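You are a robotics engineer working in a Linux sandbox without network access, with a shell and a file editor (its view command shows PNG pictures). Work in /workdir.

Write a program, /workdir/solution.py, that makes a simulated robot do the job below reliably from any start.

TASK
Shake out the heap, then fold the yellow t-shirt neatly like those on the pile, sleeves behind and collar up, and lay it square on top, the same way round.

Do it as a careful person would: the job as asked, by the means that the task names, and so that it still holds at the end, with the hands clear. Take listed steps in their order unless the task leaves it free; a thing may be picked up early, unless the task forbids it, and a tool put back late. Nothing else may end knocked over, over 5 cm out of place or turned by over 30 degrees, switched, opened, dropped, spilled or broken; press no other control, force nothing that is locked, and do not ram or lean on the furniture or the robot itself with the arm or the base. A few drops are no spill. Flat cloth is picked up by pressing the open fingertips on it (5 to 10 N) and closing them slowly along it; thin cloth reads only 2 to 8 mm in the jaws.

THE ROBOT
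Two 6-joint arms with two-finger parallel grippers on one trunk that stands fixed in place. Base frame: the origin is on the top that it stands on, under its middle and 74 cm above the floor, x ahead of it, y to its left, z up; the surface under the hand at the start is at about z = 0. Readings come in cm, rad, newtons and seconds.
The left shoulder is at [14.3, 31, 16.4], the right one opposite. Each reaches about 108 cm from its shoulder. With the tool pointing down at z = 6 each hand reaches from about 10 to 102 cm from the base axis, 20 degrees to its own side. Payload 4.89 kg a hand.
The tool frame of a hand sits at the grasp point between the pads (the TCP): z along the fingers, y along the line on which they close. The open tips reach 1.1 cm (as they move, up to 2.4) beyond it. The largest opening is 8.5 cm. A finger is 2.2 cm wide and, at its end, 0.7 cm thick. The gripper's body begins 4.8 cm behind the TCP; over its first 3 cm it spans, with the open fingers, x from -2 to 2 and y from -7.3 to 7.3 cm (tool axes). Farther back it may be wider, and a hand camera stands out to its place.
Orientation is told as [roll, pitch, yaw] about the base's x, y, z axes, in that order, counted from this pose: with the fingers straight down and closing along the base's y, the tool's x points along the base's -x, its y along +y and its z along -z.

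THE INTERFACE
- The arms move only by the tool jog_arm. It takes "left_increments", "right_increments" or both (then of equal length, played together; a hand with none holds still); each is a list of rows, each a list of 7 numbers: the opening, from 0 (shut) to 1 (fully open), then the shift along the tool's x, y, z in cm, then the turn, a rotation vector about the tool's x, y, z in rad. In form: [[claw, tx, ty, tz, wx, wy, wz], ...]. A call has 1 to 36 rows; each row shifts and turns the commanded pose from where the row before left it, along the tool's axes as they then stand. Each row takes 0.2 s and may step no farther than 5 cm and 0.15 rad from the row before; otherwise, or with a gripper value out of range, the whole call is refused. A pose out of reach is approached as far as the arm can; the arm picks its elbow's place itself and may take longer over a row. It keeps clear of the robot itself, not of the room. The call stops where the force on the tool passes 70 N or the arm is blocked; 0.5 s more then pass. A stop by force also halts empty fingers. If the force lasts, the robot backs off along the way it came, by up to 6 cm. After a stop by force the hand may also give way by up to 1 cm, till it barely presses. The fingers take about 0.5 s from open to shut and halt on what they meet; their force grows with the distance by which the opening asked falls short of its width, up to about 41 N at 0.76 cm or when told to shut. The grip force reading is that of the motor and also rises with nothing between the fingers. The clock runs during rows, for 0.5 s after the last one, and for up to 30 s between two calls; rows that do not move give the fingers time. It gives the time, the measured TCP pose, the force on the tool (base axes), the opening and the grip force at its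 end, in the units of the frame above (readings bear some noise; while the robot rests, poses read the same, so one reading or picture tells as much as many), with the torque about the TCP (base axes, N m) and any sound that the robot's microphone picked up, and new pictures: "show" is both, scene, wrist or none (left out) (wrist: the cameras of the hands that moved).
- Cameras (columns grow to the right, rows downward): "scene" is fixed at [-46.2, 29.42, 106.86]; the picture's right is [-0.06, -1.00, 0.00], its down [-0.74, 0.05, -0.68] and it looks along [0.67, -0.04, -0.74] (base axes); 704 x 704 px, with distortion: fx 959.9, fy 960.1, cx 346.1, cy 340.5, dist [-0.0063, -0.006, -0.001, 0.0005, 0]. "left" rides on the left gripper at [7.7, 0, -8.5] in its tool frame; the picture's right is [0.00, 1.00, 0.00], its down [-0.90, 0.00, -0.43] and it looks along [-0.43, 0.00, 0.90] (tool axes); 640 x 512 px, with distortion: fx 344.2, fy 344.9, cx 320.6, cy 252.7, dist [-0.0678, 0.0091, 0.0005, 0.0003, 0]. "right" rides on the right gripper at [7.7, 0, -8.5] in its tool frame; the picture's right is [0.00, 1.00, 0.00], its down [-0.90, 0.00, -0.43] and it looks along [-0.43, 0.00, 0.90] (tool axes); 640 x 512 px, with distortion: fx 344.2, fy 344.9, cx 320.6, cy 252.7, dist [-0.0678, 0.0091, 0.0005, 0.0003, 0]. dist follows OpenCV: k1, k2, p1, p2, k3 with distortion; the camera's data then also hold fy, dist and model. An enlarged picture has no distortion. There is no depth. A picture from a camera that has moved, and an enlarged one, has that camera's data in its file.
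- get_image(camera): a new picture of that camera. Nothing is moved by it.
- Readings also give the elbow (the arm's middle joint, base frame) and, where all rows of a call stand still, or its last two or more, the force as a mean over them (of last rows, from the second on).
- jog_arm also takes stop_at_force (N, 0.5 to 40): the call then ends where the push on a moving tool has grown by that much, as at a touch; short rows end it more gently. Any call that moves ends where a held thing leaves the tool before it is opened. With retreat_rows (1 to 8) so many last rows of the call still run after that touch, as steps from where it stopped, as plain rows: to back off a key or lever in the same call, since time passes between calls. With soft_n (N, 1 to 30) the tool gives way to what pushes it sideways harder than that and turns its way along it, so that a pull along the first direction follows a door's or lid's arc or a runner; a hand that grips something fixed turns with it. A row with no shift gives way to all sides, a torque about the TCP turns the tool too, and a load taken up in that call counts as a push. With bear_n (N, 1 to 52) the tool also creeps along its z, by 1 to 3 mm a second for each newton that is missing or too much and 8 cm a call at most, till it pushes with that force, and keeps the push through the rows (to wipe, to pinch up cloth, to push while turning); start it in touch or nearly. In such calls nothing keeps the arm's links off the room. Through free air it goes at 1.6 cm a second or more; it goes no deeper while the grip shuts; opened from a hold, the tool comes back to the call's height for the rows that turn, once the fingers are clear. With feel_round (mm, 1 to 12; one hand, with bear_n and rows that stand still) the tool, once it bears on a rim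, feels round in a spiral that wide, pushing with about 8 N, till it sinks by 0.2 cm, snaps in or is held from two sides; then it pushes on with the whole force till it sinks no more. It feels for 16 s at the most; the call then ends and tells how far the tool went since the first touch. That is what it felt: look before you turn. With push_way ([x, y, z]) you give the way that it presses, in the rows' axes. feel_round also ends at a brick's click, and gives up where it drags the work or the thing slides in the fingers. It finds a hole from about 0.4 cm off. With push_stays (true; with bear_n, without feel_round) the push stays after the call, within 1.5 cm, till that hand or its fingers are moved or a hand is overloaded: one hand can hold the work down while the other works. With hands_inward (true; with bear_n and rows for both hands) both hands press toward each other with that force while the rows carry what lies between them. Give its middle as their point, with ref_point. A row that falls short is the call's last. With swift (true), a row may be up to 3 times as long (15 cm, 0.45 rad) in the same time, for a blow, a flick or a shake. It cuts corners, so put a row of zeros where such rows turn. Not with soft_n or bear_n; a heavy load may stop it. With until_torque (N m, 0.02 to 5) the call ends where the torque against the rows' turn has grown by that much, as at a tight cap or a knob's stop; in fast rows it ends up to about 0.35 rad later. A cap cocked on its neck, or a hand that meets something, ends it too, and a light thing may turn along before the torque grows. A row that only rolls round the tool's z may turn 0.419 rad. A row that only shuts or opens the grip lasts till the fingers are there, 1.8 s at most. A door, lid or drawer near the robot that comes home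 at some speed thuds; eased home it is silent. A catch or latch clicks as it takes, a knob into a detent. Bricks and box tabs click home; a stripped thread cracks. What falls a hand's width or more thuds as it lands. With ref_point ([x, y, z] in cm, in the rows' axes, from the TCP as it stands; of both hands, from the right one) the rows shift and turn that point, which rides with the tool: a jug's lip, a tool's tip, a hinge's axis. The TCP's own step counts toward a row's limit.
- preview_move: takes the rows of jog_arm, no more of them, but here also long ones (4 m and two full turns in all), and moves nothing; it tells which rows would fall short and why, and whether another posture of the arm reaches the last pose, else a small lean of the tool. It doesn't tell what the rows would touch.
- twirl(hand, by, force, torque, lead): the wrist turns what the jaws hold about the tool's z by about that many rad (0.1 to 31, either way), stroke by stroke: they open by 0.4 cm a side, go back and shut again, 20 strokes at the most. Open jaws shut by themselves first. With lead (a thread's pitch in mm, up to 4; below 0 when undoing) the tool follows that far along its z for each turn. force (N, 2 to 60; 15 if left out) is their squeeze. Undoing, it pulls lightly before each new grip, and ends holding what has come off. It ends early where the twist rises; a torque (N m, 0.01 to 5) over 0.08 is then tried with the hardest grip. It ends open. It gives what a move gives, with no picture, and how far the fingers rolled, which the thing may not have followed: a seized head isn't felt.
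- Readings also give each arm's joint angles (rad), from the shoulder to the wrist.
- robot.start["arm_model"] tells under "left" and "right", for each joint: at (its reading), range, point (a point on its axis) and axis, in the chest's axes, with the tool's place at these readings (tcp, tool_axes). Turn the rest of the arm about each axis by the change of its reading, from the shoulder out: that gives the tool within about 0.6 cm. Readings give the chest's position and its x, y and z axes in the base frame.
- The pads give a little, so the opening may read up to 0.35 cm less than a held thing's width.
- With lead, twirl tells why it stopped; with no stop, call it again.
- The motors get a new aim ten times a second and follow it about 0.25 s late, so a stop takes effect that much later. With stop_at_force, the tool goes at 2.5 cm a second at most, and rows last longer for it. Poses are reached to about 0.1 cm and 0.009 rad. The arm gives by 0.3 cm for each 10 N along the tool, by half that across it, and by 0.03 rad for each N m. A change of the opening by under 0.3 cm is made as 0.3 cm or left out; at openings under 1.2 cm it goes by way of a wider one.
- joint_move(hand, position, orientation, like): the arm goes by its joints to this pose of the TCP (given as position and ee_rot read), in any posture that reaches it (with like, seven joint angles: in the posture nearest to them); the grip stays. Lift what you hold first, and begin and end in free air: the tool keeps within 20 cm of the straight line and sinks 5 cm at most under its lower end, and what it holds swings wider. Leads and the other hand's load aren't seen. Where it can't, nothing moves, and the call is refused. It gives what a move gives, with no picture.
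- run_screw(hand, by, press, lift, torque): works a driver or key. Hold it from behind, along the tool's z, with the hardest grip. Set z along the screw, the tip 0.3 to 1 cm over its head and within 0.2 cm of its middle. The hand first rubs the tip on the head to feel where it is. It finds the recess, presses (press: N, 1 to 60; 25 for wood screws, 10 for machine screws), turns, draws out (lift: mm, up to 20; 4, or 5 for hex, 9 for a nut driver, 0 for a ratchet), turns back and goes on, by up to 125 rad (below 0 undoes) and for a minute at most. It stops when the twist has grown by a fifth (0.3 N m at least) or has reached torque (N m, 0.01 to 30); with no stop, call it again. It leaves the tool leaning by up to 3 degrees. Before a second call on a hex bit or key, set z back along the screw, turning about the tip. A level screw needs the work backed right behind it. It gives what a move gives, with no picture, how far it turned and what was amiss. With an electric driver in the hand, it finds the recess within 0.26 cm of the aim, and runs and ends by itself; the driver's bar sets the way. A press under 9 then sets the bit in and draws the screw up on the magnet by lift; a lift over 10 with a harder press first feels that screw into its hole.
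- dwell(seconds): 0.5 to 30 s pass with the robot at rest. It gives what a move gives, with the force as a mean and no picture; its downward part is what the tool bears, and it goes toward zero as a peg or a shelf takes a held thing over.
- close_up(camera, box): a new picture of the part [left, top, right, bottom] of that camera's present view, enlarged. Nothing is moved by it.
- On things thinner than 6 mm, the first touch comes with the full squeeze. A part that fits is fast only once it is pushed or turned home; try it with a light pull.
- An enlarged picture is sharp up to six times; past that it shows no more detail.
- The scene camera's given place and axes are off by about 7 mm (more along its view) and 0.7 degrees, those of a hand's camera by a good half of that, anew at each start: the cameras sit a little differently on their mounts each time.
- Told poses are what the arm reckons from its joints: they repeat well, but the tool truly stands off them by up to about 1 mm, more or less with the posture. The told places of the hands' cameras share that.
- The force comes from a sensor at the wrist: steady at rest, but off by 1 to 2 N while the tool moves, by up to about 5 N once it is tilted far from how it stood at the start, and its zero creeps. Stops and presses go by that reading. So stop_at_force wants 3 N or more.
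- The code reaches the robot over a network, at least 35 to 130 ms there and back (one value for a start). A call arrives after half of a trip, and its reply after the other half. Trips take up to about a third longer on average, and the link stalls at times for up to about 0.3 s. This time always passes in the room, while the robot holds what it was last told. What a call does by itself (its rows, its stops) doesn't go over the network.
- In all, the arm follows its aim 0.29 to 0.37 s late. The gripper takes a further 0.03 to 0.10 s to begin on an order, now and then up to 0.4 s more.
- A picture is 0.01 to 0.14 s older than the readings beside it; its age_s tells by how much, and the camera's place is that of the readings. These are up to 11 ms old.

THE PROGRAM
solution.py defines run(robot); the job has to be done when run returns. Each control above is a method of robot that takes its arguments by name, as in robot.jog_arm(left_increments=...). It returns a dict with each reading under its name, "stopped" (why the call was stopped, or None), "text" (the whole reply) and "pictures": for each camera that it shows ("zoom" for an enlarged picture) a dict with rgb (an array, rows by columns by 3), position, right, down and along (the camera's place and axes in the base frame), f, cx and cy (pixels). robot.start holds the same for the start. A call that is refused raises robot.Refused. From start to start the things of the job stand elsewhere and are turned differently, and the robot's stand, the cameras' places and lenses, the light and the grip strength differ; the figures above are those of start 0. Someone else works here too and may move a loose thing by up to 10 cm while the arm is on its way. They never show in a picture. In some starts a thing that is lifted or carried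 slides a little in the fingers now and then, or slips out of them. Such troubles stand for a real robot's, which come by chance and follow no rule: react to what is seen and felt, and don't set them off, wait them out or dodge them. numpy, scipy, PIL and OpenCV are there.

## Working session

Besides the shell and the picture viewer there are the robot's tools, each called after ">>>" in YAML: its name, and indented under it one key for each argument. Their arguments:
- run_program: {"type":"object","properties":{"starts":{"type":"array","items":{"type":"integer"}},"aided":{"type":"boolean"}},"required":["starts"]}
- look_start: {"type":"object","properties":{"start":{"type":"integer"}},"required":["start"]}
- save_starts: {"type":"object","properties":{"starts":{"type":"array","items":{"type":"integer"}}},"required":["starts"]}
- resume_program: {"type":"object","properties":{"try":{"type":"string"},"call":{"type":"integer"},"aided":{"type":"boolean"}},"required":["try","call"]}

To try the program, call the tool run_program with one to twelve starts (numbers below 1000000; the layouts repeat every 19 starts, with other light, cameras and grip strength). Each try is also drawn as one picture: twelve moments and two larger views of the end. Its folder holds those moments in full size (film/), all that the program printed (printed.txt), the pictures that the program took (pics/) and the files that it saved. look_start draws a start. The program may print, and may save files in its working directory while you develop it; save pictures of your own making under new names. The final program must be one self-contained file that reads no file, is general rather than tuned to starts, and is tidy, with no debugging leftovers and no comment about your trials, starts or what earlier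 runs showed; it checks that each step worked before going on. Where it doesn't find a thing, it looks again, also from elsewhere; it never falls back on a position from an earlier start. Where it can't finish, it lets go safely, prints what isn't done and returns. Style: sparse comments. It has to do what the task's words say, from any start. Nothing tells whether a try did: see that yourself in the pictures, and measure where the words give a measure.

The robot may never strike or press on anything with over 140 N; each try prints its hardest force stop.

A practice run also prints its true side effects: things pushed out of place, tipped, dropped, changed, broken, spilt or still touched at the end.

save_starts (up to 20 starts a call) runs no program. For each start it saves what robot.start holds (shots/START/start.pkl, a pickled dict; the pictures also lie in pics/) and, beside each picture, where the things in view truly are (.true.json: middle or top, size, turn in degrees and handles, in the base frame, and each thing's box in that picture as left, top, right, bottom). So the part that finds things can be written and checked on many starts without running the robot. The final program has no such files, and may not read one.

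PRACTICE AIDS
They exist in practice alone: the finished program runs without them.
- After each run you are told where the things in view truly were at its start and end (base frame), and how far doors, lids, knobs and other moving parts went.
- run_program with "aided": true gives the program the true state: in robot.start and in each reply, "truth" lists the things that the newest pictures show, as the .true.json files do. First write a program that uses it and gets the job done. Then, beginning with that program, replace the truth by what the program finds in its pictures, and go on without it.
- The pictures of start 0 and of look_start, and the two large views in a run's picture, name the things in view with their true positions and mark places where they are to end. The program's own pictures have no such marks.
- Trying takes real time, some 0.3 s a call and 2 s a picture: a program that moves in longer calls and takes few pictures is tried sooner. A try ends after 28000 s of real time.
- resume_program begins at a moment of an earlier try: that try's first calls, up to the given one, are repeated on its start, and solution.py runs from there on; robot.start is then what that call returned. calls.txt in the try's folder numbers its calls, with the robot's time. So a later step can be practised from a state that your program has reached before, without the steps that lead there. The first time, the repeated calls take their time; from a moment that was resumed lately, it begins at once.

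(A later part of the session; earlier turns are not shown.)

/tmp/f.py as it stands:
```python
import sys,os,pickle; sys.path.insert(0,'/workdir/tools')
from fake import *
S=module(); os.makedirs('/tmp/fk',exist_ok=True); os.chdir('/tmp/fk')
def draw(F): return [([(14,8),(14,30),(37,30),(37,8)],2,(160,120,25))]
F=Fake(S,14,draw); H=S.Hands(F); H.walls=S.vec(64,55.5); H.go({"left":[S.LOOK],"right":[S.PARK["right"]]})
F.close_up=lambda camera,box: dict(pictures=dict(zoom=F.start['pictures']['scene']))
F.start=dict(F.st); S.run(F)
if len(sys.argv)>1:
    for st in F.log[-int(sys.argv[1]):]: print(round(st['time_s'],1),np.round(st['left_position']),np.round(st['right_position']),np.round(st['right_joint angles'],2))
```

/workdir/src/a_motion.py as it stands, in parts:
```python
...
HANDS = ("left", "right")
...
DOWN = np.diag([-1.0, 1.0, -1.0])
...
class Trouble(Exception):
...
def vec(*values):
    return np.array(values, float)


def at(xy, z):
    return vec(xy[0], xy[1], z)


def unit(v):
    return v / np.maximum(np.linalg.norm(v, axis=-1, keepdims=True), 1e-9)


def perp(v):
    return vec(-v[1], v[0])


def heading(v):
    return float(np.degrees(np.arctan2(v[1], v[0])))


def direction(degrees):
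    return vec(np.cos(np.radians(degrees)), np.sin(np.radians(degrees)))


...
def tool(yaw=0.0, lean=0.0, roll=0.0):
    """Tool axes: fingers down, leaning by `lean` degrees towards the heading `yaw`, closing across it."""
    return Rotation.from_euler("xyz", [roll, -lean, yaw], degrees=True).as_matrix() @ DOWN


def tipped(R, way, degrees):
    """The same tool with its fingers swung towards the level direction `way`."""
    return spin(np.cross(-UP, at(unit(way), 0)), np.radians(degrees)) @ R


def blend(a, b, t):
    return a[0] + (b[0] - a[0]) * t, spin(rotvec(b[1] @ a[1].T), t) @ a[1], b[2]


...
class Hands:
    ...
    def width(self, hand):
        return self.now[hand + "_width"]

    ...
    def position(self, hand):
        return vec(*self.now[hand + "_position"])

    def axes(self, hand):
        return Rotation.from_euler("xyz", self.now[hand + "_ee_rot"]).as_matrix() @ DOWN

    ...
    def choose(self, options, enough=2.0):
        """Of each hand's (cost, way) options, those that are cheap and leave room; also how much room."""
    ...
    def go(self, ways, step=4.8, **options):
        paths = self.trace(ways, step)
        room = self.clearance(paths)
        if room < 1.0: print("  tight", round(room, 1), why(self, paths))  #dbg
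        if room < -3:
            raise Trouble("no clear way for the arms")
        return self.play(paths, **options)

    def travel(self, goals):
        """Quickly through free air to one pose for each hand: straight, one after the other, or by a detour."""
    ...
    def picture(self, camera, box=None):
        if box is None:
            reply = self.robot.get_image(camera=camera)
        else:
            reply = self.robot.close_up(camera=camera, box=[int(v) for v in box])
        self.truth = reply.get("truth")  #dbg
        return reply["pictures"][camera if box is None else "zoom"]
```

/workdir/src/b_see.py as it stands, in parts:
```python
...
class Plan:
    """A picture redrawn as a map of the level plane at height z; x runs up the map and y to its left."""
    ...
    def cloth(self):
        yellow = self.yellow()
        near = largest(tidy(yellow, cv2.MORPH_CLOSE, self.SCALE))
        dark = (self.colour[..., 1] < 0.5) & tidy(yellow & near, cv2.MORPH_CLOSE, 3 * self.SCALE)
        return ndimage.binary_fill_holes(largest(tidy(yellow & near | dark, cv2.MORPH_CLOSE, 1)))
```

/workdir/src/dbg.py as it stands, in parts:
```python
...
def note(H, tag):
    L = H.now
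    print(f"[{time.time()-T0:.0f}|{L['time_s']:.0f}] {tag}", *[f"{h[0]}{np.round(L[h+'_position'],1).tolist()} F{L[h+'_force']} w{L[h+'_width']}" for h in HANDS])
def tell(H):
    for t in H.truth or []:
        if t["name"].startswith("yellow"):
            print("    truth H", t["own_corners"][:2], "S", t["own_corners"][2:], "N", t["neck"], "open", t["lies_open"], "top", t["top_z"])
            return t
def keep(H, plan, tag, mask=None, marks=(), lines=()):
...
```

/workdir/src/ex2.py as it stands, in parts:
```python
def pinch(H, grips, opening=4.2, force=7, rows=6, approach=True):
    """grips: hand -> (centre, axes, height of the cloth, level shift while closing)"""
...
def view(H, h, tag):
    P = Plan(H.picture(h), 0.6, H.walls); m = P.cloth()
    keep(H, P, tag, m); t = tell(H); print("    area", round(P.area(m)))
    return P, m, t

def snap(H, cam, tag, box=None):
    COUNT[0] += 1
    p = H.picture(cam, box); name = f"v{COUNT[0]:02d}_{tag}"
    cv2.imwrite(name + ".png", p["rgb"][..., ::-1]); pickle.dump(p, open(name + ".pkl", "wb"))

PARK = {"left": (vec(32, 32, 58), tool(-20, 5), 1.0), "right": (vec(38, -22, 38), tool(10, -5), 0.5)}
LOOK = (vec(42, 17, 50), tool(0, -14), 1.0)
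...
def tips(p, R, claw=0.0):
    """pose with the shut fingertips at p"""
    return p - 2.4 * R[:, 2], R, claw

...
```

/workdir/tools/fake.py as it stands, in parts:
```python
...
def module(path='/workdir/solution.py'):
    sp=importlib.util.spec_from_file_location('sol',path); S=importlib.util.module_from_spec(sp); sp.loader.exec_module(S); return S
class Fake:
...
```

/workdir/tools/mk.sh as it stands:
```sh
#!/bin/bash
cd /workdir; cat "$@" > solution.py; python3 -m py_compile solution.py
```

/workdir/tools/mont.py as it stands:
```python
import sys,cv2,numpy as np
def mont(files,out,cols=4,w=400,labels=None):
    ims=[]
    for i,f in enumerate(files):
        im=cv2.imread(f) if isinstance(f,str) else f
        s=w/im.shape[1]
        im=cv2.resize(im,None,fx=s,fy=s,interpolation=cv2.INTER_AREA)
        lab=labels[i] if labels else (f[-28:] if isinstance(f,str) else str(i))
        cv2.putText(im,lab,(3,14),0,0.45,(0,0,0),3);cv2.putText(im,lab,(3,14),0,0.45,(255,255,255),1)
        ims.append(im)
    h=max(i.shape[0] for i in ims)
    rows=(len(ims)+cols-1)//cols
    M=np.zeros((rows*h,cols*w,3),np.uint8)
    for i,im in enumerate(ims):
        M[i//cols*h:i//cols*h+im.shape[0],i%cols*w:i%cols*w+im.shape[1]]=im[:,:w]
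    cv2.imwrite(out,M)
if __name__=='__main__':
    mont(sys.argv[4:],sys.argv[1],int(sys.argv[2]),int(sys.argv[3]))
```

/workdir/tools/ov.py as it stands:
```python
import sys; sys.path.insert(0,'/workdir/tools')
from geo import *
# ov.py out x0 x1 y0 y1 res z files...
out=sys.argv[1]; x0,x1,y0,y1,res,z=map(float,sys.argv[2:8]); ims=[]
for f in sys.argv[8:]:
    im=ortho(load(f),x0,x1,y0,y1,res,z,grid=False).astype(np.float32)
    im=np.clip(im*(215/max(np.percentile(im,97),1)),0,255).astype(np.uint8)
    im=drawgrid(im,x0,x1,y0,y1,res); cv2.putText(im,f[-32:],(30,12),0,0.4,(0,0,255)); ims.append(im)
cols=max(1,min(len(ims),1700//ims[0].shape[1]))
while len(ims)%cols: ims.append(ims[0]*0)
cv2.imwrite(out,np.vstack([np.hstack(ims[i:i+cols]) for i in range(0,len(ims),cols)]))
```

View /workdir/view/m.png

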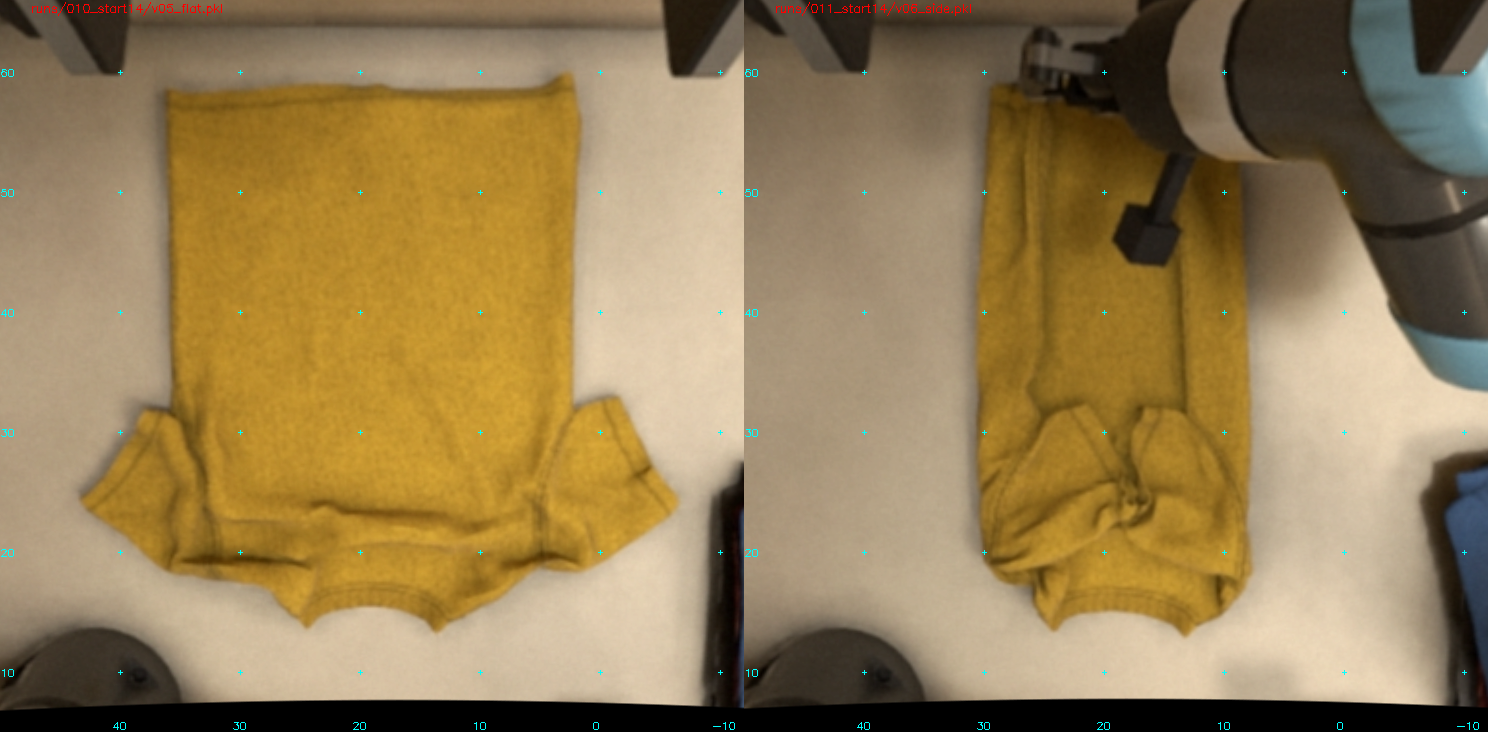

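```bash
cd /workdir; tail -42 runs/014_start14/calls.txt | head -16; cat > src/e13.py <<'E'

ZOOM = (200, 290, 520, 530)
def euler(R): return Rotation.from_matrix(R @ DOWN).as_euler("xyz", degrees=True).round(0)

def half(H, down):
    side = perp(down); options = {}
    for h, s in zip(HANDS, (1, -1)):
        R0 = H.axes(h); start = (H.position(h) + 2.4 * R0[:, 2])[:2]; end = vec(27, 19 + 9.3 * s); r = np.linalg.norm(end - start) / 2
        options[h] = []
        for dy in (0, 15, -15):
          for lean in (15, 0, -15, -30):
                R = tool(heading(down) + dy, lean)
                way = [tips(at(start + (end - start) * (1 - np.cos(f)) / 2, 1.5 + 2.5 * u + 0.6 * r * np.sin(f)), blend((0, R0, 0), (0, R, 0), u)[1]) for u in np.linspace(0, 1, 7)[1:] for f in [np.pi * u]]
                options[h].append((abs(dy) / 20 + (15 - lean) / 20, way + [tips(at(end, 4), R, 0.3), tips(at(end - 1 * down, 9), R, 0.3), tips(at(end + 4 * down, 14), R, 0.3)]))
    ways, room = H.choose(options, 1.5)
    print([euler(ways[h][-1][1]) for h in HANDS])
    H.go({h: ways[h][:6] for h in HANDS}, step=3.5); note(H, "over"); snap(H, "scene", "over", ZOOM); tell(H)
    H.go({h: ways[h][6:7] for h in HANDS})
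    H.go({h: ways[h][7:] for h in HANDS}, step=3)
    H.travel({"left": LOOK, "right": PARK["right"]})
    P, m, t = view(H, "left", "half")
    return P, m

def transfer(H, P, m, down, centre, u, half=8.8):
    P = Plan(P.picture, 2.0, H.walls); m = P.cloth()
    pts = P.xy[m]; a, b = pts @ down, pts @ perp(down)
    b0 = (np.percentile(b, 2) + np.percentile(b, 98)) / 2; a1 = np.percentile(a[abs(b - b0) < 4], 99.5)
    print("pack", a.min().round(1), a1.round(1), np.percentile(b, [1, 99]).round(1))
    S = dict(zip(HANDS, (1, -1)))
    g = {h: (a1 - 1.0) * down + (b0 + s * half) * perp(down) for h, s in S.items()}
    R0 = {h: tool(heading(down) - 90 * s) for h, s in S.items()}
    H.travel({h: (at(g[h], 13), R0[h], 0.55) for h in HANDS})
    pinch(H, {h: (g[h], R0[h], 2.8, -1.5 * down) for h in HANDS}, opening=4.6, force=9)
    if min(H.width(h) for h in HANDS) < 0.1: return
    snap(H, "scene", "pinch", (240, 360, 440, 500))
    H.go({h: [tips(at(g[h] - 3 * down, 10), R0[h]), tips(at(g[h] - 6 * down, 20), R0[h]), tips(at(g[h] - 3 * down, 31), R0[h])] for h in HANDS}, step=3.5); note(H, "lifted")
    snap(H, "scene", "lift", ZOOM); tell(H)
    options = {}
    for h, s in S.items():
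        options[h] = []; p = centre + s * half * perp(u); R1 = tool(heading(u) - 90 * s)
        for tw in (0, -20, 20):
            for lean, az in [(0, 0)] + [(l, z) for l in (18, 35, 50) for z in range(-180, 180, 20)]:
                R = tipped(tool(heading(u) - 90 * s + tw), direction(az), lean)
                way = [tips(at(p + k * u, z), blend((0, R1, 0), (0, R, 0), w)[1]) for k, z, w in ((17, 32, 0), (15, 29, 0.2), (8, 25, 0.5), (-1, 18, 0.85), (-7, 12, 1), (-11.5, 8.2, 1))]
                way += [tips(at(p - 11.5 * u, 8.2), R, 0.3), tips(at(p - 12.5 * u, 13), R, 0.3), tips(at(p - 10 * u, 20), R, 0.3)]
                options[h].append((abs(tw) / 25 + lean / 30, way))
    ways, room = H.choose(options); print([euler(ways[h][-1][1]) for h in HANDS])
    Z = (140, 360, 480, 660)
    def leg(i, j, step=3):
        if not H.go({h: ways[h][i:j] for h in HANDS}, step=step): note(H, "halt")
    leg(0, 2, 3.5); snap(H, "scene", "front", Z); snap(H, "left", "front"); snap(H, "right", "front"); tell(H)
    leg(2, 4); snap(H, "scene", "drape", Z); snap(H, "left", "drape"); tell(H)
    leg(4, 6); note(H, "placed"); snap(H, "scene", "placed", Z); snap(H, "left", "placed"); snap(H, "right", "placed"); tell(H)
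    leg(6, 7); leg(7, 9)
    H.go({h: [(H.position(h) + vec(8, 0, 16), None, 1.0)] for h in HANDS})
    snap(H, "scene", "end", (150, 470, 400, 670)); snap(H, "right", "end")
    P = Plan(H.picture("left"), 8, H.walls); keep(H, P, "end", P.cloth()); tell(H)

def run(robot):
    H = Hands(robot); H.walls = vec(64, 55.5); H.claw = {h: 0.0 for h in HANDS}
    down = unit(vec(1, 0.01))
    P, m = half(H, down)
    transfer(H, P, m, down, vec(17.4, -18.7), direction(9))
E
tools/mk.sh src/a_motion.py src/b_see.py src/dbg.py src/ex2.py src/e13.py
sed -i 's/H.go({"left":\[S.LOOK\],"right":\[S.PARK\["right"\]\]})/H.go({"left":[(S.vec(56.6,28.2,3),S.tool(0,27))],"right":[(S.vec(56.6,10.5,5),S.tool(0,27))]})/' /tmp/f.py; python3 /tmp/f.py 8
```

```text
81 185.4 s jog_arm
82 186.8 s jog_arm
83 194.8 s jog_arm
84 195.0 s get_image
85 196.1 s jog_arm
86 196.2 s get_image
87 196.4 s get_image
88 197.6 s jog_arm
89 197.7 s get_image
90 198.8 s jog_arm
91 202.2 s jog_arm
92 202.4 s get_image
93 205.2 s jog_arm
94 205.3 s close_up
95 207.9 s jog_arm
96 208.1 s close_up
  tight 0.2 (0.2, 'arms', 'palm-palm', 8)
    choose: room 2.5 cost 0.8
[array([0., 0., 1.]), array([  0., -15.,   1.])]
[0|6] over l[27.0, 28.3, 6.4] F[0.0, 0.0, 0.0] w0.3 r[26.4, 9.7, 6.3] F[0.0, 0.0, 0.0] w0.3
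    area 532
pack 14.2 37.2 [ 8.  29.5]
[1|16] pinched in 3.0 l[34.4, 27.9, 5.1] F[0.0, 0.0, 0.0] w0.3 r[34.6, 10.2, 5.1] F[0.0, 0.0, 0.0] w0.3
[1|18] lifted l[32.9, 27.9, 33.4] F[0.0, 0.0, 0.0] w0.3 r[33.1, 10.3, 33.4] F[0.0, 0.0, 0.0] w0.3
    choose: room 1.0 cost 1.8
[array([ -6., -17., -80.]), array([-25.,  26.,  93.])]
[2|25] placed l[4.8, -11.1, 10.5] F[0.0, 0.0, 0.0] w0.3 r[6.4, -28.3, 10.2] F[0.0, 0.0, 0.0] w0.3
15.8 [34. 28.  5.] [35. 10.  5.] [ 0.84  0.44  0.    1.83  2.28  1.57 -0.74]
18.4 [33. 28. 33.] [33. 10. 33.] [ 0.86  0.19  0.    1.39  1.58  1.57 -0.72]
21.6 [31. -8. 31.] [ 33. -25.  31.] [ 0.21 -0.51  0.    2.05  1.62  1.66 -1.52]
23.6 [ 15. -10.  20.] [ 17. -27.  20.] [ 0.88 -0.79  0.    2.49  1.7   2.09 -0.85]
25.2 [  5. -11.  10.] [  6. -28.  10.] [ 1.43 -0.57  0.    2.64  1.72  2.08 -0.21]
26.0 [  5. -11.  10.] [  6. -28.  10.] [ 1.43 -0.57  0.    2.64  1.72  2.08 -0.21]
27.6 [  6. -11.  22.] [  8. -28.  22.] [ 1.36 -0.72  0.    2.38  1.34  2.1  -0.28]
29.0 [ 14. -11.  38.] [ 16. -28.  38.] [ 0.98 -0.75  0.    2.04  1.21  2.18 -0.73]
```

>>> resume_program:
  try: "014_start14"
  call: 91
  aided: true

```text
start 14: the program ran to its end; ended at 241 s after 29 calls; force stops 0; side effects: none; picture: runs/015_start14/film.png
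truly, at the start (base frame, cm): yellow t-shirt middle [30.5, 26.7, 3.5], its own corners (two of the hem, then the upper outer ends) [[22.4, 27.7, 0.2], [30.2, 29.0, 0.1], [31.4, 16.7, 0.1], [24.9, 34.4, 0.3]], the middle of its top edge [39.3, 20.8, 0.2], 17% lying open; folded blue t-shirt middle [14.9, -19.7, 5.2], turned -96.0 degrees; folded red t-shirt middle [15.0, -20.8, 3.1], turned -95.0 degrees
truly, at the end (base frame, cm): yellow t-shirt middle [17.0, -19.5, 6.7], its own corners (two of the hem, then the upper outer ends) [[17.5, -6.5, 3.2], [22.5, -30.6, 4.2], [22.2, -21.3, 7.4], [27.3, -9.1, 6.9]], the middle of its top edge [31.0, -20.2, 3.7], 38% lying open; folded red t-shirt middle [15.0, -20.8, 3.1], turned -95.0 degrees; folded grey t-shirt middle [15.6, -20.4, 1.0], turned -98.0 degrees
    choose: room 2.5 cost 0.8
[array([0., 0., 1.]), array([  0., -15.,   1.])]
[157|206] over l[27.0, 28.3, 6.1] F[0.7, 0.1, 0.9] w0.3 r[26.4, 9.9, 6.4] F[-0.3, -0.1, -0.2] w0.48
    truth H [[28.5, 27.2, 3.4], [29.0, 11.6, 3.7]] S [[23.8, 17.8, 1.0], [23.5, 17.9, 2.9]] N [14.9, 18.3, 0.2] open 0.29 top 5.5
    truth H [[28.2, 26.1, 5.1], [29.1, 12.1, 4.3]] S [[23.9, 17.8, 1.0], [23.5, 17.9, 2.9]] N [14.9, 18.3, 0.2] open 0.29 top 5.7
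    area 495
pack 14.1 38.0 [ 8.1 29.5]
[275|223] pinched in 8.0 l[35.3, 28.0, 3.3] F[-0.3, 0.2, 9.1] w0.52 r[35.6, 10.5, 3.2] F[1.5, -0.4, 9.1] w0.81
[305|226] lifted l[33.8, 28.0, 33.1] F[0.3, 0.2, 0.0] w0.44 r[33.9, 10.4, 33.0] F[-0.6, -0.2, -1.1] w0.7
    truth H [[32.1, 32.2, 12.0], [31.2, 9.7, 12.7]] S [[33.9, 17.6, 14.9], [32.3, 25.7, 8.6]] N [35.4, 16.4, 4.2] open 0.1 top 32.2
    choose: room 1.0 cost 1.8
[array([ -6., -17., -80.]), array([-25.,  26.,  93.])]
    truth H [[28.8, -3.5, 10.3], [31.6, -26.9, 11.2]] S [[32.7, -18.5, 13.0], [30.5, -9.7, 6.8]] N [34.8, -19.3, 2.9] open 0.11 top 30.9
    truth H [[19.5, -8.0, 3.9], [24.5, -29.0, 4.8]] S [[25.8, -20.3, 7.5], [28.9, -9.1, 3.6]] N [32.3, -20.0, 0.2] open 0.26 top 19.9
[383|235] placed l[4.7, -11.0, 10.5] F[0.4, -0.4, 0.7] w0.44 r[6.4, -28.3, 10.2] F[0.5, 0.5, -0.9] w0.7
    truth H [[17.4, -6.4, 3.4], [22.5, -30.6, 4.3]] S [[22.1, -21.3, 7.5], [27.2, -9.1, 6.9]] N [31.0, -20.2, 3.8] open 0.37 top 10.1
    truth H [[17.5, -6.5, 3.2], [22.5, -30.6, 4.2]] S [[22.2, -21.3, 7.4], [27.3, -9.1, 6.9]] N [31.0, -20.2, 3.7] open 0.38 top 9.3
```

```bash
cd /workdir; python3 tools/mont.py view/m.png 4 430 runs/015_start14/v*.png
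```

```text
(no output)
```

View /workdir/view/m.png

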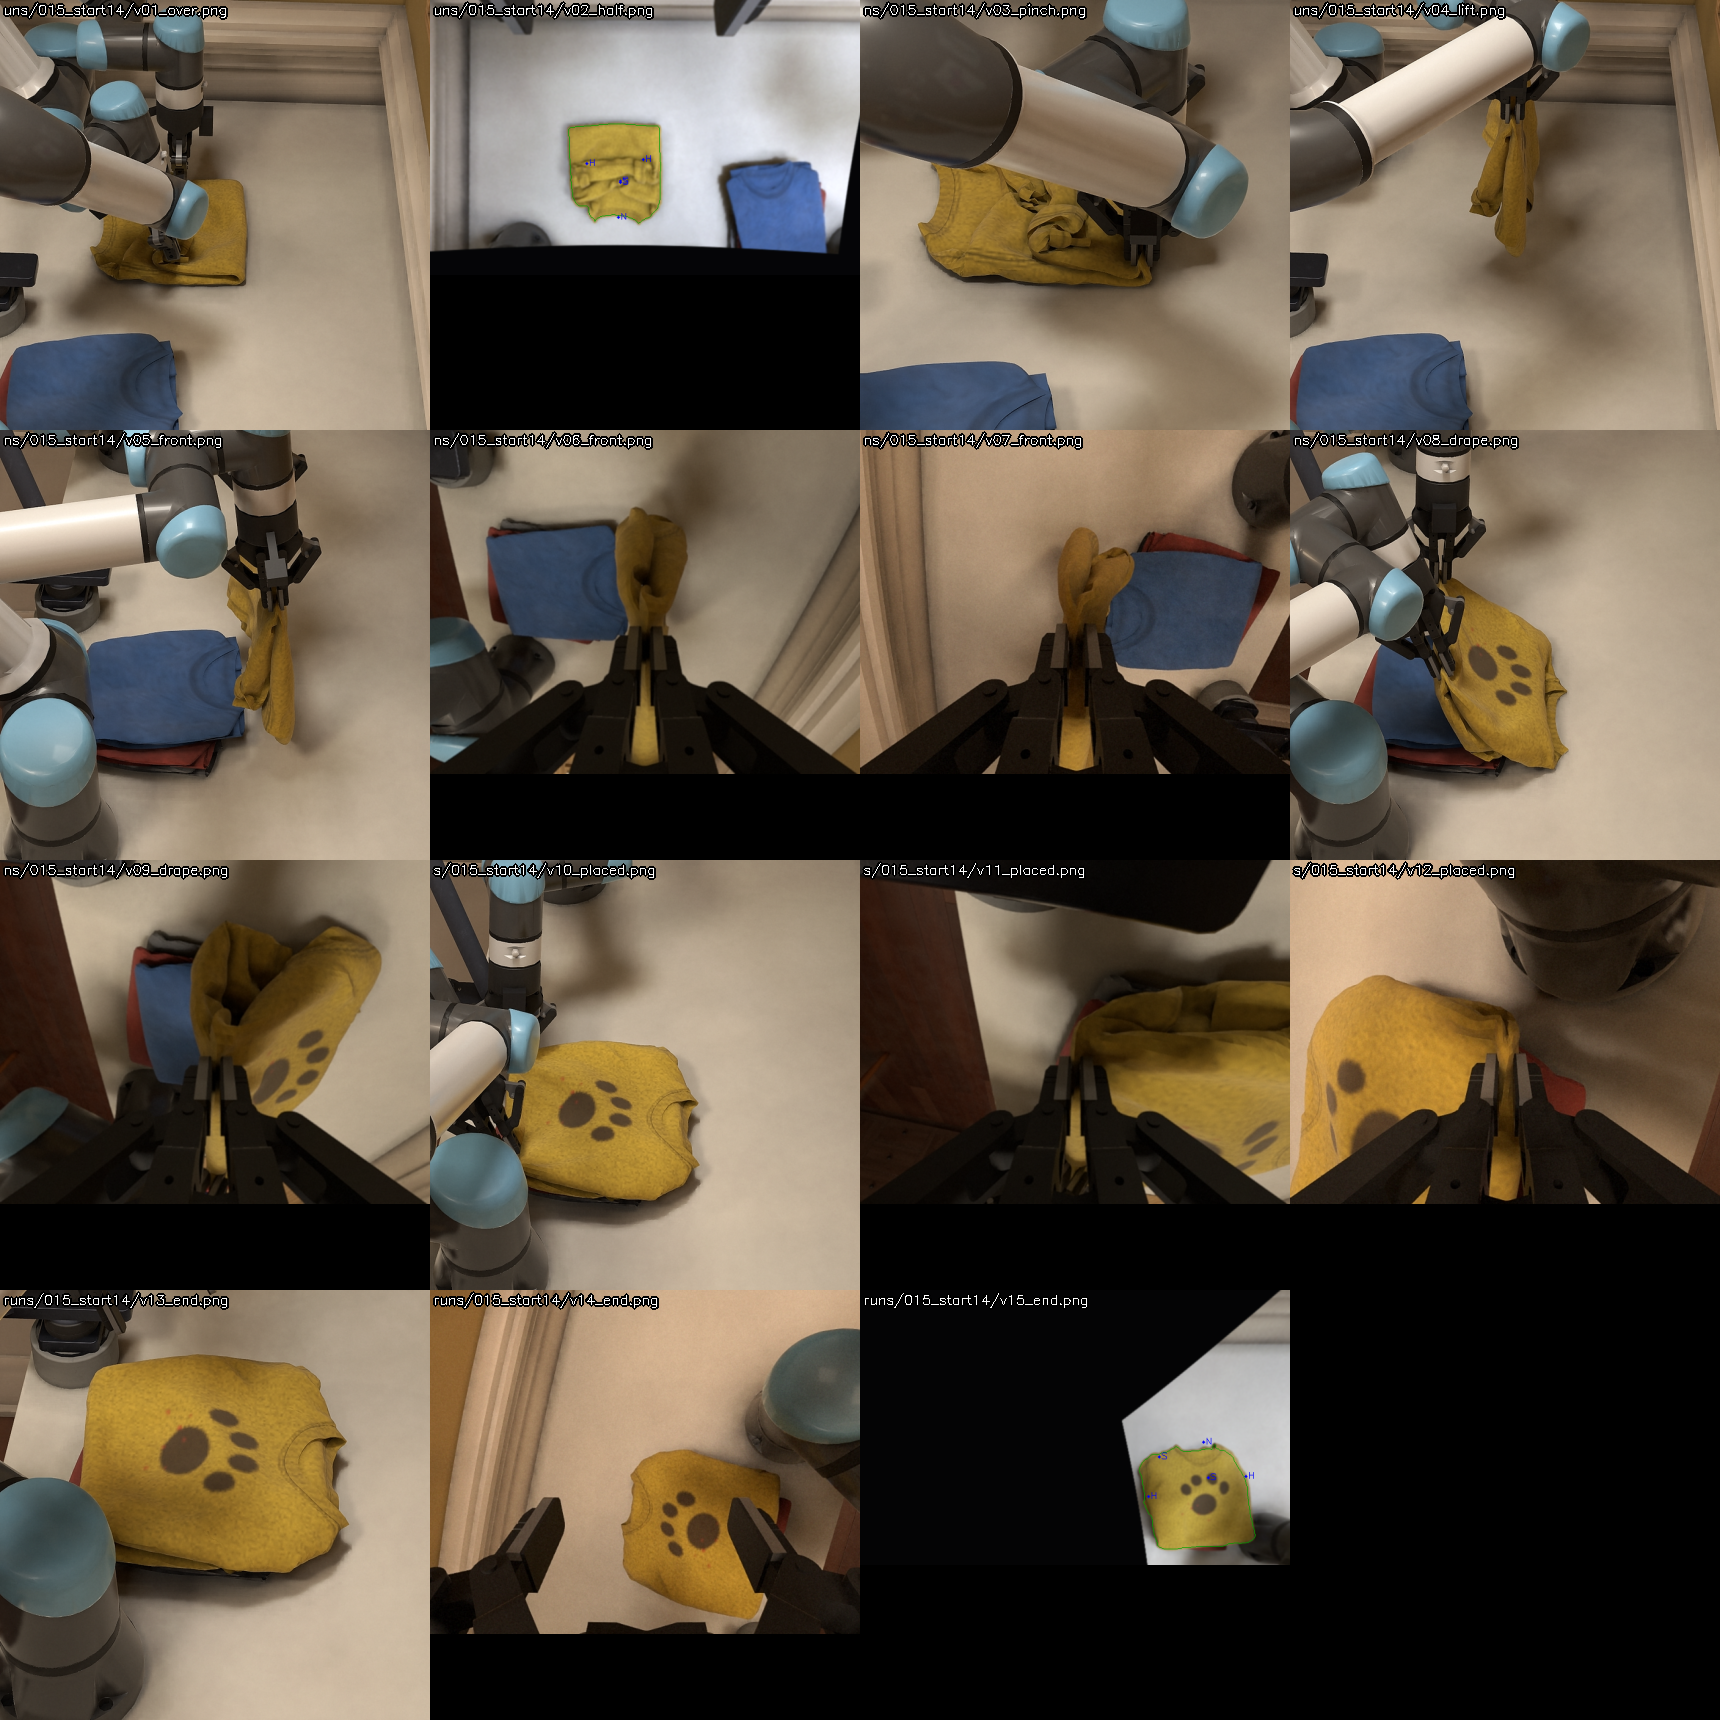

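```bash
cd /workdir; python3 tools/ov.py view/a.png -4 40 -40 2 12 8 runs/015_start14/v15_end.pkl runs/015_start14/v14_end.pkl runs/015_start14/v13_end.pkl;  python3 tools/ov.py view/b.png 2 46 -2 40 12 2 runs/015_start14/v02_half.pkl runs/014_start14/v09_half.pkl; python3 tools/ov.py view/c.png -4 40 -40 2 12 6.2 runs/012_start14/v14_end.pkl; python3 - <<'E'
import cv2,numpy as np
a=cv2.imread('/workdir/view/a.png'); b=np.hstack([cv2.imread('/workdir/view/b.png'),cv2.imread('/workdir/view/c.png')])
cv2.imwrite('/workdir/view/m.png',np.vstack([a,b]))
E
```

```text
(no output)
```

View /workdir/view/m.png

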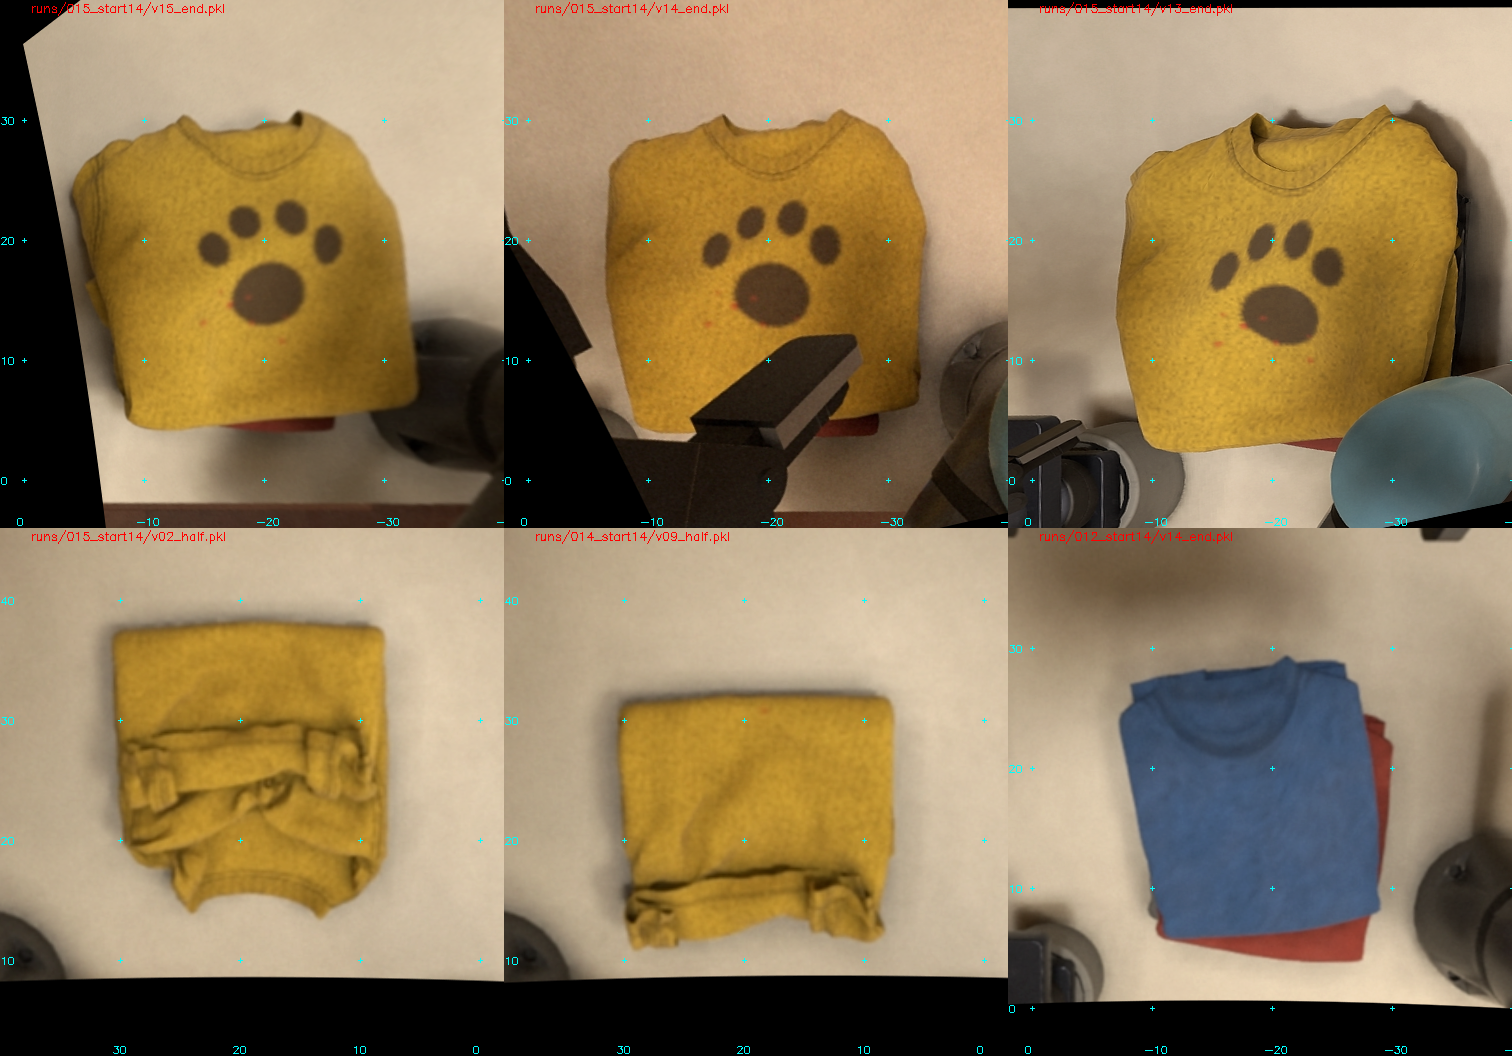

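```bash
cd /workdir; cat > src/e14.py <<'E'

ZOOM = (230, 290, 530, 530)
SIDE = dict(zip(HANDS, (1, -1)))
def euler(R): return Rotation.from_matrix(R @ DOWN).as_euler("xyz", degrees=True).round(0)

def half(H, down):
    side = perp(down); options = {}
    g = {"left": vec(18.4, 27.0), "right": vec(17.6, 10.8)}
    for h, s in SIDE.items():
        options[h] = [(abs(tw) / 20 + abs(lean) / 25 + abs(tilt) / 8, [(at(g[h], 2) - 11 * R[:, 2], R, 0.6), tips(at(g[h], 0.4), R, 0.6), tips(at(g[h] + 3 * down, 14), R)])
                      for tw in (0, 15, -15) for lean in (0, 12, -12, 24, -24) for tilt in (0, -8, -15) for R in [tipped(tool(heading(down) - 90 * s + tw, lean), down, tilt)]]
    ways, room = H.choose(options, 1.5); print([euler(ways[h][0][1]) for h in HANDS])
    H.travel({h: ways[h][0] for h in HANDS})
    pinch(H, {h: (g[h], ways[h][0][1], 2.0, 1.5 * down) for h in HANDS}, opening=5.2, force=9)
    if min(H.width(h) for h in HANDS) < 0.1: raise Trouble("miss")
    def pair(x, z, tilt=0, claw=0.0, half=8.3):
        return {h: tips(vec(x, 19 + s * half, z), tipped(tool(heading(down) - 90 * s), down, tilt), claw) for h, s in SIDE.items()}
    H.go({h: [ways[h][2], pair(26, 23, -10)[h]] for h in HANDS}, step=3); note(H, "up")
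    snap(H, "scene", "up", ZOOM); snap(H, "left", "up"); t = tell(H)
    hem = np.mean([c[0] for c in t["own_corners"][:2]]); end = min(hem + 2.5, 52); print("hem", hem, "end", end)
    H.go({h: [pair(end - 17, 20.5, -10)[h], pair(end - 8, 15, -10)[h]] for h in HANDS}, step=3); snap(H, "scene", "mid", ZOOM); tell(H)
    H.go({h: [pair(end - 2.5, 9, -5)[h], pair(end, 3.0, 0)[h]] for h in HANDS}, step=3); note(H, "over"); snap(H, "scene", "over", ZOOM); tell(H)
    H.go({h: [pair(end, 3.0, 0, 0.3)[h]] for h in HANDS})
    H.go({h: [pair(end + 1.5, 3.0, 12, 0.3)[h], pair(end, 10, 12, 0.3)[h], pair(end - 5, 15, 0, 0.3)[h]] for h in HANDS}, step=2.5)
    H.travel({"left": LOOK, "right": PARK["right"]})
    P, m, t = view(H, "left", "half")
    snap(H, "scene", "half", (330, 360, 530, 500))
    return P, m

def transfer(H, P, m, down, centre, u, half=8.3):
    P = Plan(P.picture, 2.0, H.walls); m = P.cloth()
    pts = P.xy[m]; a, b = pts @ down, pts @ perp(down)
    b0 = (np.percentile(b, 2) + np.percentile(b, 98)) / 2; a0 = np.percentile(a[abs(b - b0) < 9], 0.5)
    print("pack", a0.round(1), a.max().round(1), np.percentile(b, [1, 99]).round(1))
    g = {h: (a0 + 0.8) * down + (b0 + s * half) * perp(down) for h, s in SIDE.items()}
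    R0 = {h: tool(heading(down) - 90 * s) for h, s in SIDE.items()}
    H.travel({h: (at(g[h], 13), R0[h], 0.55) for h in HANDS})
    pinch(H, {h: (g[h], R0[h], 2.8, 1.5 * down) for h in HANDS}, opening=4.4, force=9)
    if min(H.width(h) for h in HANDS) < 0.1: return
    Q0 = (a0 + 19) * down + b0 * perp(down); Q1 = centre + 25 * u; rho = 11
    def about(Q, angle, z=14):
        v = direction(angle)
        return {h: tips(at(Q - rho * v + s * half * perp(v), z), tool(angle - 90 * s)) for h, s in SIDE.items()}
    H.go({h: [tips(at(g[h] + 2.5 * down, 7), R0[h]), about(Q0, 0)[h]] for h in HANDS}, step=3); note(H, "lifted")
    snap(H, "scene", "lift", ZOOM); tell(H)
    Z = (230, 380, 540, 660); Qm = vec(49, -14)
    H.go({h: [about(Q0, 15)[h], about(Q0, 30)[h], about(Qm, 30)[h]] for h in HANDS}, step=3); note(H, "across"); snap(H, "scene", "across", Z); snap(H, "left", "across"); tell(H)
    H.go({h: [about(Qm, heading(u))[h], about(Q1, heading(u))[h]] for h in HANDS}, step=3); snap(H, "scene", "front", Z); snap(H, "right", "front"); tell(H)
    options = {}
    for h, s in SIDE.items():
        options[h] = []; p = centre + s * half * perp(u); R1 = tool(heading(u) - 90 * s)
        for tw in (0, -20, 20):
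            for lean, az in [(0, 0)] + [(l, z) for l in (18, 35, 50) for z in range(-180, 180, 20)]:
                R = tipped(tool(heading(u) - 90 * s + tw), direction(az), lean)
                way = [tips(at(p + k * u, z), blend((0, R1, 0), (0, R, 0), w)[1]) for k, z, w in ((10, 14, 0.3), (4, 12.5, 0.7), (-2, 11, 0.9), (-7, 9.5, 1), (-11.3, 8.2, 1))]
                way += [tips(at(p - 11.3 * u, 8.2), R, 0.3), tips(at(p - 12.3 * u, 13), R, 0.3), tips(at(p - 10 * u, 20), R, 0.3)]
                options[h].append((abs(tw) / 25 + lean / 30, way))
    ways, room = H.choose(options); print([euler(ways[h][-1][1]) for h in HANDS])
    Z = (140, 360, 480, 660)
    def leg(i, j, step=3):
        if not H.go({h: ways[h][i:j] for h in HANDS}, step=step): note(H, "halt")
    leg(0, 3); snap(H, "scene", "drape", Z); tell(H)
    leg(3, 5); note(H, "placed"); snap(H, "scene", "placed", Z); tell(H)
    leg(5, 6); leg(6, 8)
    H.go({h: [(H.position(h) + vec(8, 0, 16), None, 1.0)] for h in HANDS})
    snap(H, "scene", "end", (150, 470, 400, 670)); snap(H, "right", "end")
    P = Plan(H.picture("left"), 8, H.walls); keep(H, P, "end", P.cloth()); tell(H)

def run(robot):
    H = Hands(robot); H.walls = vec(64, 55.5)
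    down = unit(vec(1, 0.01))
    P, m = half(H, down)
    transfer(H, P, m, down, vec(17.4, -18.7), direction(9))
E
tools/mk.sh src/a_motion.py src/b_see.py src/dbg.py src/ex2.py src/e14.py
cat > /tmp/f.py <<'E'
import sys,os,pickle; sys.path.insert(0,'/workdir/tools')
from fake import *
S=module(); os.makedirs('/tmp/fk',exist_ok=True); os.chdir('/tmp/fk')
def draw(F): return [([(29,8),(29,30),(55,30),(55,8)],2,(160,120,25))]
F=Fake(S,14,draw); H=S.Hands(F); H.walls=S.vec(64,55.5); H.go({"left":[S.LOOK],"right":[(S.vec(54,22,14),S.tool(20,20))]})
F.close_up=lambda camera,box: dict(pictures=dict(zoom=F.start['pictures']['scene']))
S.tell=lambda H: dict(own_corners=[[49,0,0],[49,0,0]])
F.start=dict(F.st); S.run(F)
if len(sys.argv)>1:
    for st in F.log[-int(sys.argv[1]):]: print(round(st['time_s'],1),np.round(st['left_position']),np.round(st['right_position']),np.round(st['right_joint angles'],2))
E
python3 /tmp/f.py
```

```text
    choose: room 1.3 cost 1.9
[array([-15.,   0., -89.]), array([ 0.,  0., 91.])]
  tight 0.6 (0.6, 'left', 'own', 'palm', 2)
[0|10] pinched in 3.0 l[20.4, 27.1, 4.8] F[0.0, 0.0, 0.0] w0.3 r[19.1, 10.8, 4.2] F[0.0, 0.0, 0.0] w0.3
  tight 0.7 (0.7, 'arms', 'box-box', 7)
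[0|12] up l[26.4, 27.3, 25.4] F[0.0, 0.0, 0.0] w0.3 r[26.4, 10.7, 25.4] F[0.0, 0.0, 0.0] w0.3
hem 49.0 end 51.5
  tight 0.7 (0.7, 'arms', 'box-box', 6)
  tight 0.6 (0.6, 'arms', 'box-box', 3)
[0|16] over l[51.5, 27.3, 5.4] F[0.0, 0.0, 0.0] w0.3 r[51.5, 10.7, 5.4] F[0.0, 0.0, 0.0] w0.3
  tight 0.6 (0.6, 'arms', 'box-box', 0)
  tight 0.6 (0.6, 'arms', 'box-box', 1)
    area 607
pack 29.2 55.3 [ 7.8 29.4]
  tight travel 0.6 (0.6, 'arms', 'box-box', 5)
  tight 0.7 (0.7, 'arms', 'box-box', 0)
[1|27] pinched in 3.0 l[31.3, 27.3, 5.2] F[0.0, 0.0, 0.0] w0.3 r[31.4, 10.6, 5.2] F[0.0, 0.0, 0.0] w0.3
  tight 0.6 (0.6, 'arms', 'box-box', 1)
[1|28] lifted l[37.1, 27.4, 16.4] F[0.0, 0.0, 0.0] w0.3 r[37.1, 10.8, 16.4] F[0.0, 0.0, 0.0] w0.3
  tight 0.5 (0.5, 'arms', 'box-box', 2)
[1|32] across l[35.3, -12.3, 16.4] F[0.0, 0.0, 0.0] w0.3 r[43.6, -26.7, 16.4] F[0.0, 0.0, 0.0] w0.3
  tight 0.4 (0.4, 'arms', 'box-box', 0)
    choose: room 0.9 cost 2.8
[array([-49.,  -8., -77.]), array([-25.,  26.,  93.])]
  tight 0.5 (0.5, 'arms', 'box-box', 0)
[2|37] placed l[6.7, -11.6, 9.7] F[0.0, 0.0, 0.0] w0.3 r[6.5, -27.8, 10.2] F[0.0, 0.0, 0.0] w0.3
```

```bash
cd /workdir; sed -i 's/tipped(tool(heading(down) - 90 \* s), down, tilt)/tipped(tool(heading(down) - 90 * s, 6), down, tilt)/; s/R0 = {h: tool(heading(down) - 90 \* s)/R0 = {h: tool(heading(down) - 90 * s, 6)/; s/tool(angle - 90 \* s))/tool(angle - 90 * s, 6))/; s/R1 = tool(heading(u) - 90 \* s)/R1 = tool(heading(u) - 90 * s, 6)/; s/def transfer(H, P, m, down, centre, u, half=8.3)/def transfer(H, P, m, down, centre, u, half=8.6)/' src/e14.py; tools/mk.sh src/a_motion.py src/b_see.py src/dbg.py src/ex2.py src/e14.py; python3 /tmp/f.py | grep -v "^\["
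```

```text
    choose: room 1.3 cost 1.9
  tight 0.6 (0.6, 'left', 'own', 'palm', 2)
hem 49.0 end 51.5
    area 607
pack 29.2 55.3 [ 7.8 29.4]
    choose: room 2.0 cost 2.6
```

>>> resume_program:
  try: "011_start14"
  call: 79
  aided: true

```text
start 14: the program ran to its end; ended at 219 s after 19 calls; force stops 0; side effects: paint tee is still touched; picture: runs/016_start14/film.png
truly, at the start (base frame, cm): yellow t-shirt middle [30.5, 26.7, 3.5], its own corners (two of the hem, then the upper outer ends) [[22.4, 27.7, 0.2], [30.2, 29.0, 0.1], [31.4, 16.7, 0.1], [24.9, 34.4, 0.3]], the middle of its top edge [39.3, 20.8, 0.2], 17% lying open; folded blue t-shirt middle [14.9, -19.7, 5.2], turned -96.0 degrees; folded red t-shirt middle [15.0, -20.8, 3.1], turned -95.0 degrees
truly, at the end (base frame, cm): yellow t-shirt middle [45.2, 18.6, 1.6], its own corners (two of the hem, then the upper outer ends) [[53.1, 23.6, 1.0], [53.8, 12.8, 1.9], [49.1, 15.5, 1.8], [52.1, 25.7, 1.9]], the middle of its top edge [49.5, 16.3, 4.3], 25% lying open; folded blue t-shirt middle [17.4, -18.7, 5.2], turned -81.0 degrees; folded grey t-shirt middle [15.6, -20.4, 1.0], turned -98.0 degrees; folded red t-shirt middle [15.0, -20.8, 3.1], turned -95.0 degrees
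    choose: room 1.3 cost 1.9
[array([-15.,   0., -89.]), array([ 0.,  0., 91.])]
  tight 0.6 (0.6, 'left', 'own', 'palm', 2)
[74|196] pinched in 8.0 l[19.9, 27.0, 3.1] F[-0.6, 0.8, 10.8] w0.3 r[19.1, 10.8, 2.9] F[-1.5, 0.6, 8.2] w0.48
[102|198] up l[26.3, 27.6, 25.2] F[0.2, 0.5, 0.0] w0.3 r[26.4, 10.5, 25.2] F[-0.1, -0.3, 0.0] w0.41
    truth H [[53.3, 24.3, 1.8], [54.1, 13.2, 2.4]] S [[26.7, 17.9, 18.3], [28.6, 19.0, 19.6]] N [22.3, 16.3, 21.5] open 0.38 top 25.3
hem 53.7 end 52
    truth H [[53.3, 24.3, 1.9], [54.1, 13.1, 2.3]] S [[46.1, 17.5, 10.0], [50.3, 27.9, 9.8]] N [40.6, 16.5, 13.1] open 0.26 top 17.1
[152|204] over l[52.0, 27.5, 5.5] F[0.1, 0.1, 0.9] w0.3 r[52.0, 10.5, 5.4] F[0.0, 0.0, 0.6] w0.41
    truth H [[53.2, 23.7, 0.8], [53.8, 13.1, 1.9]] S [[49.4, 15.6, 1.8], [52.3, 25.6, 1.4]] N [49.1, 16.3, 4.5] open 0.25 top 7.2
    truth H [[53.1, 23.6, 1.0], [53.8, 12.9, 1.9]] S [[49.2, 15.6, 1.8], [52.1, 25.7, 1.9]] N [49.4, 16.3, 4.3] open 0.25 top 6.8
    area 433
pack 34.2 55.4 [ 8.3 28.7]
[250|219] pinched in 4.6 l[36.3, 27.5, 3.2] F[0.2, 0.5, 7.6] w0.07 r[36.4, 10.4, 3.2] F[-2.7, 0.6, 9.3] w0.48
```

```bash
cd /workdir; python3 tools/mont.py view/m.png 3 560 runs/016_start14/v*.png;  python3 tools/ov.py view/b.png 25 65 -2 40 14 2 runs/016_start14/v05_half.pkl; python3 - <<'E'
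import cv2,numpy as np
a=cv2.imread('/workdir/view/m.png'); b=cv2.imread('/workdir/view/b.png')[:560,:560]
a[560:560+b.shape[0],560:560+b.shape[1]]=b; cv2.imwrite('/workdir/view/m.png',a)
E
```

```text
(no output)
```

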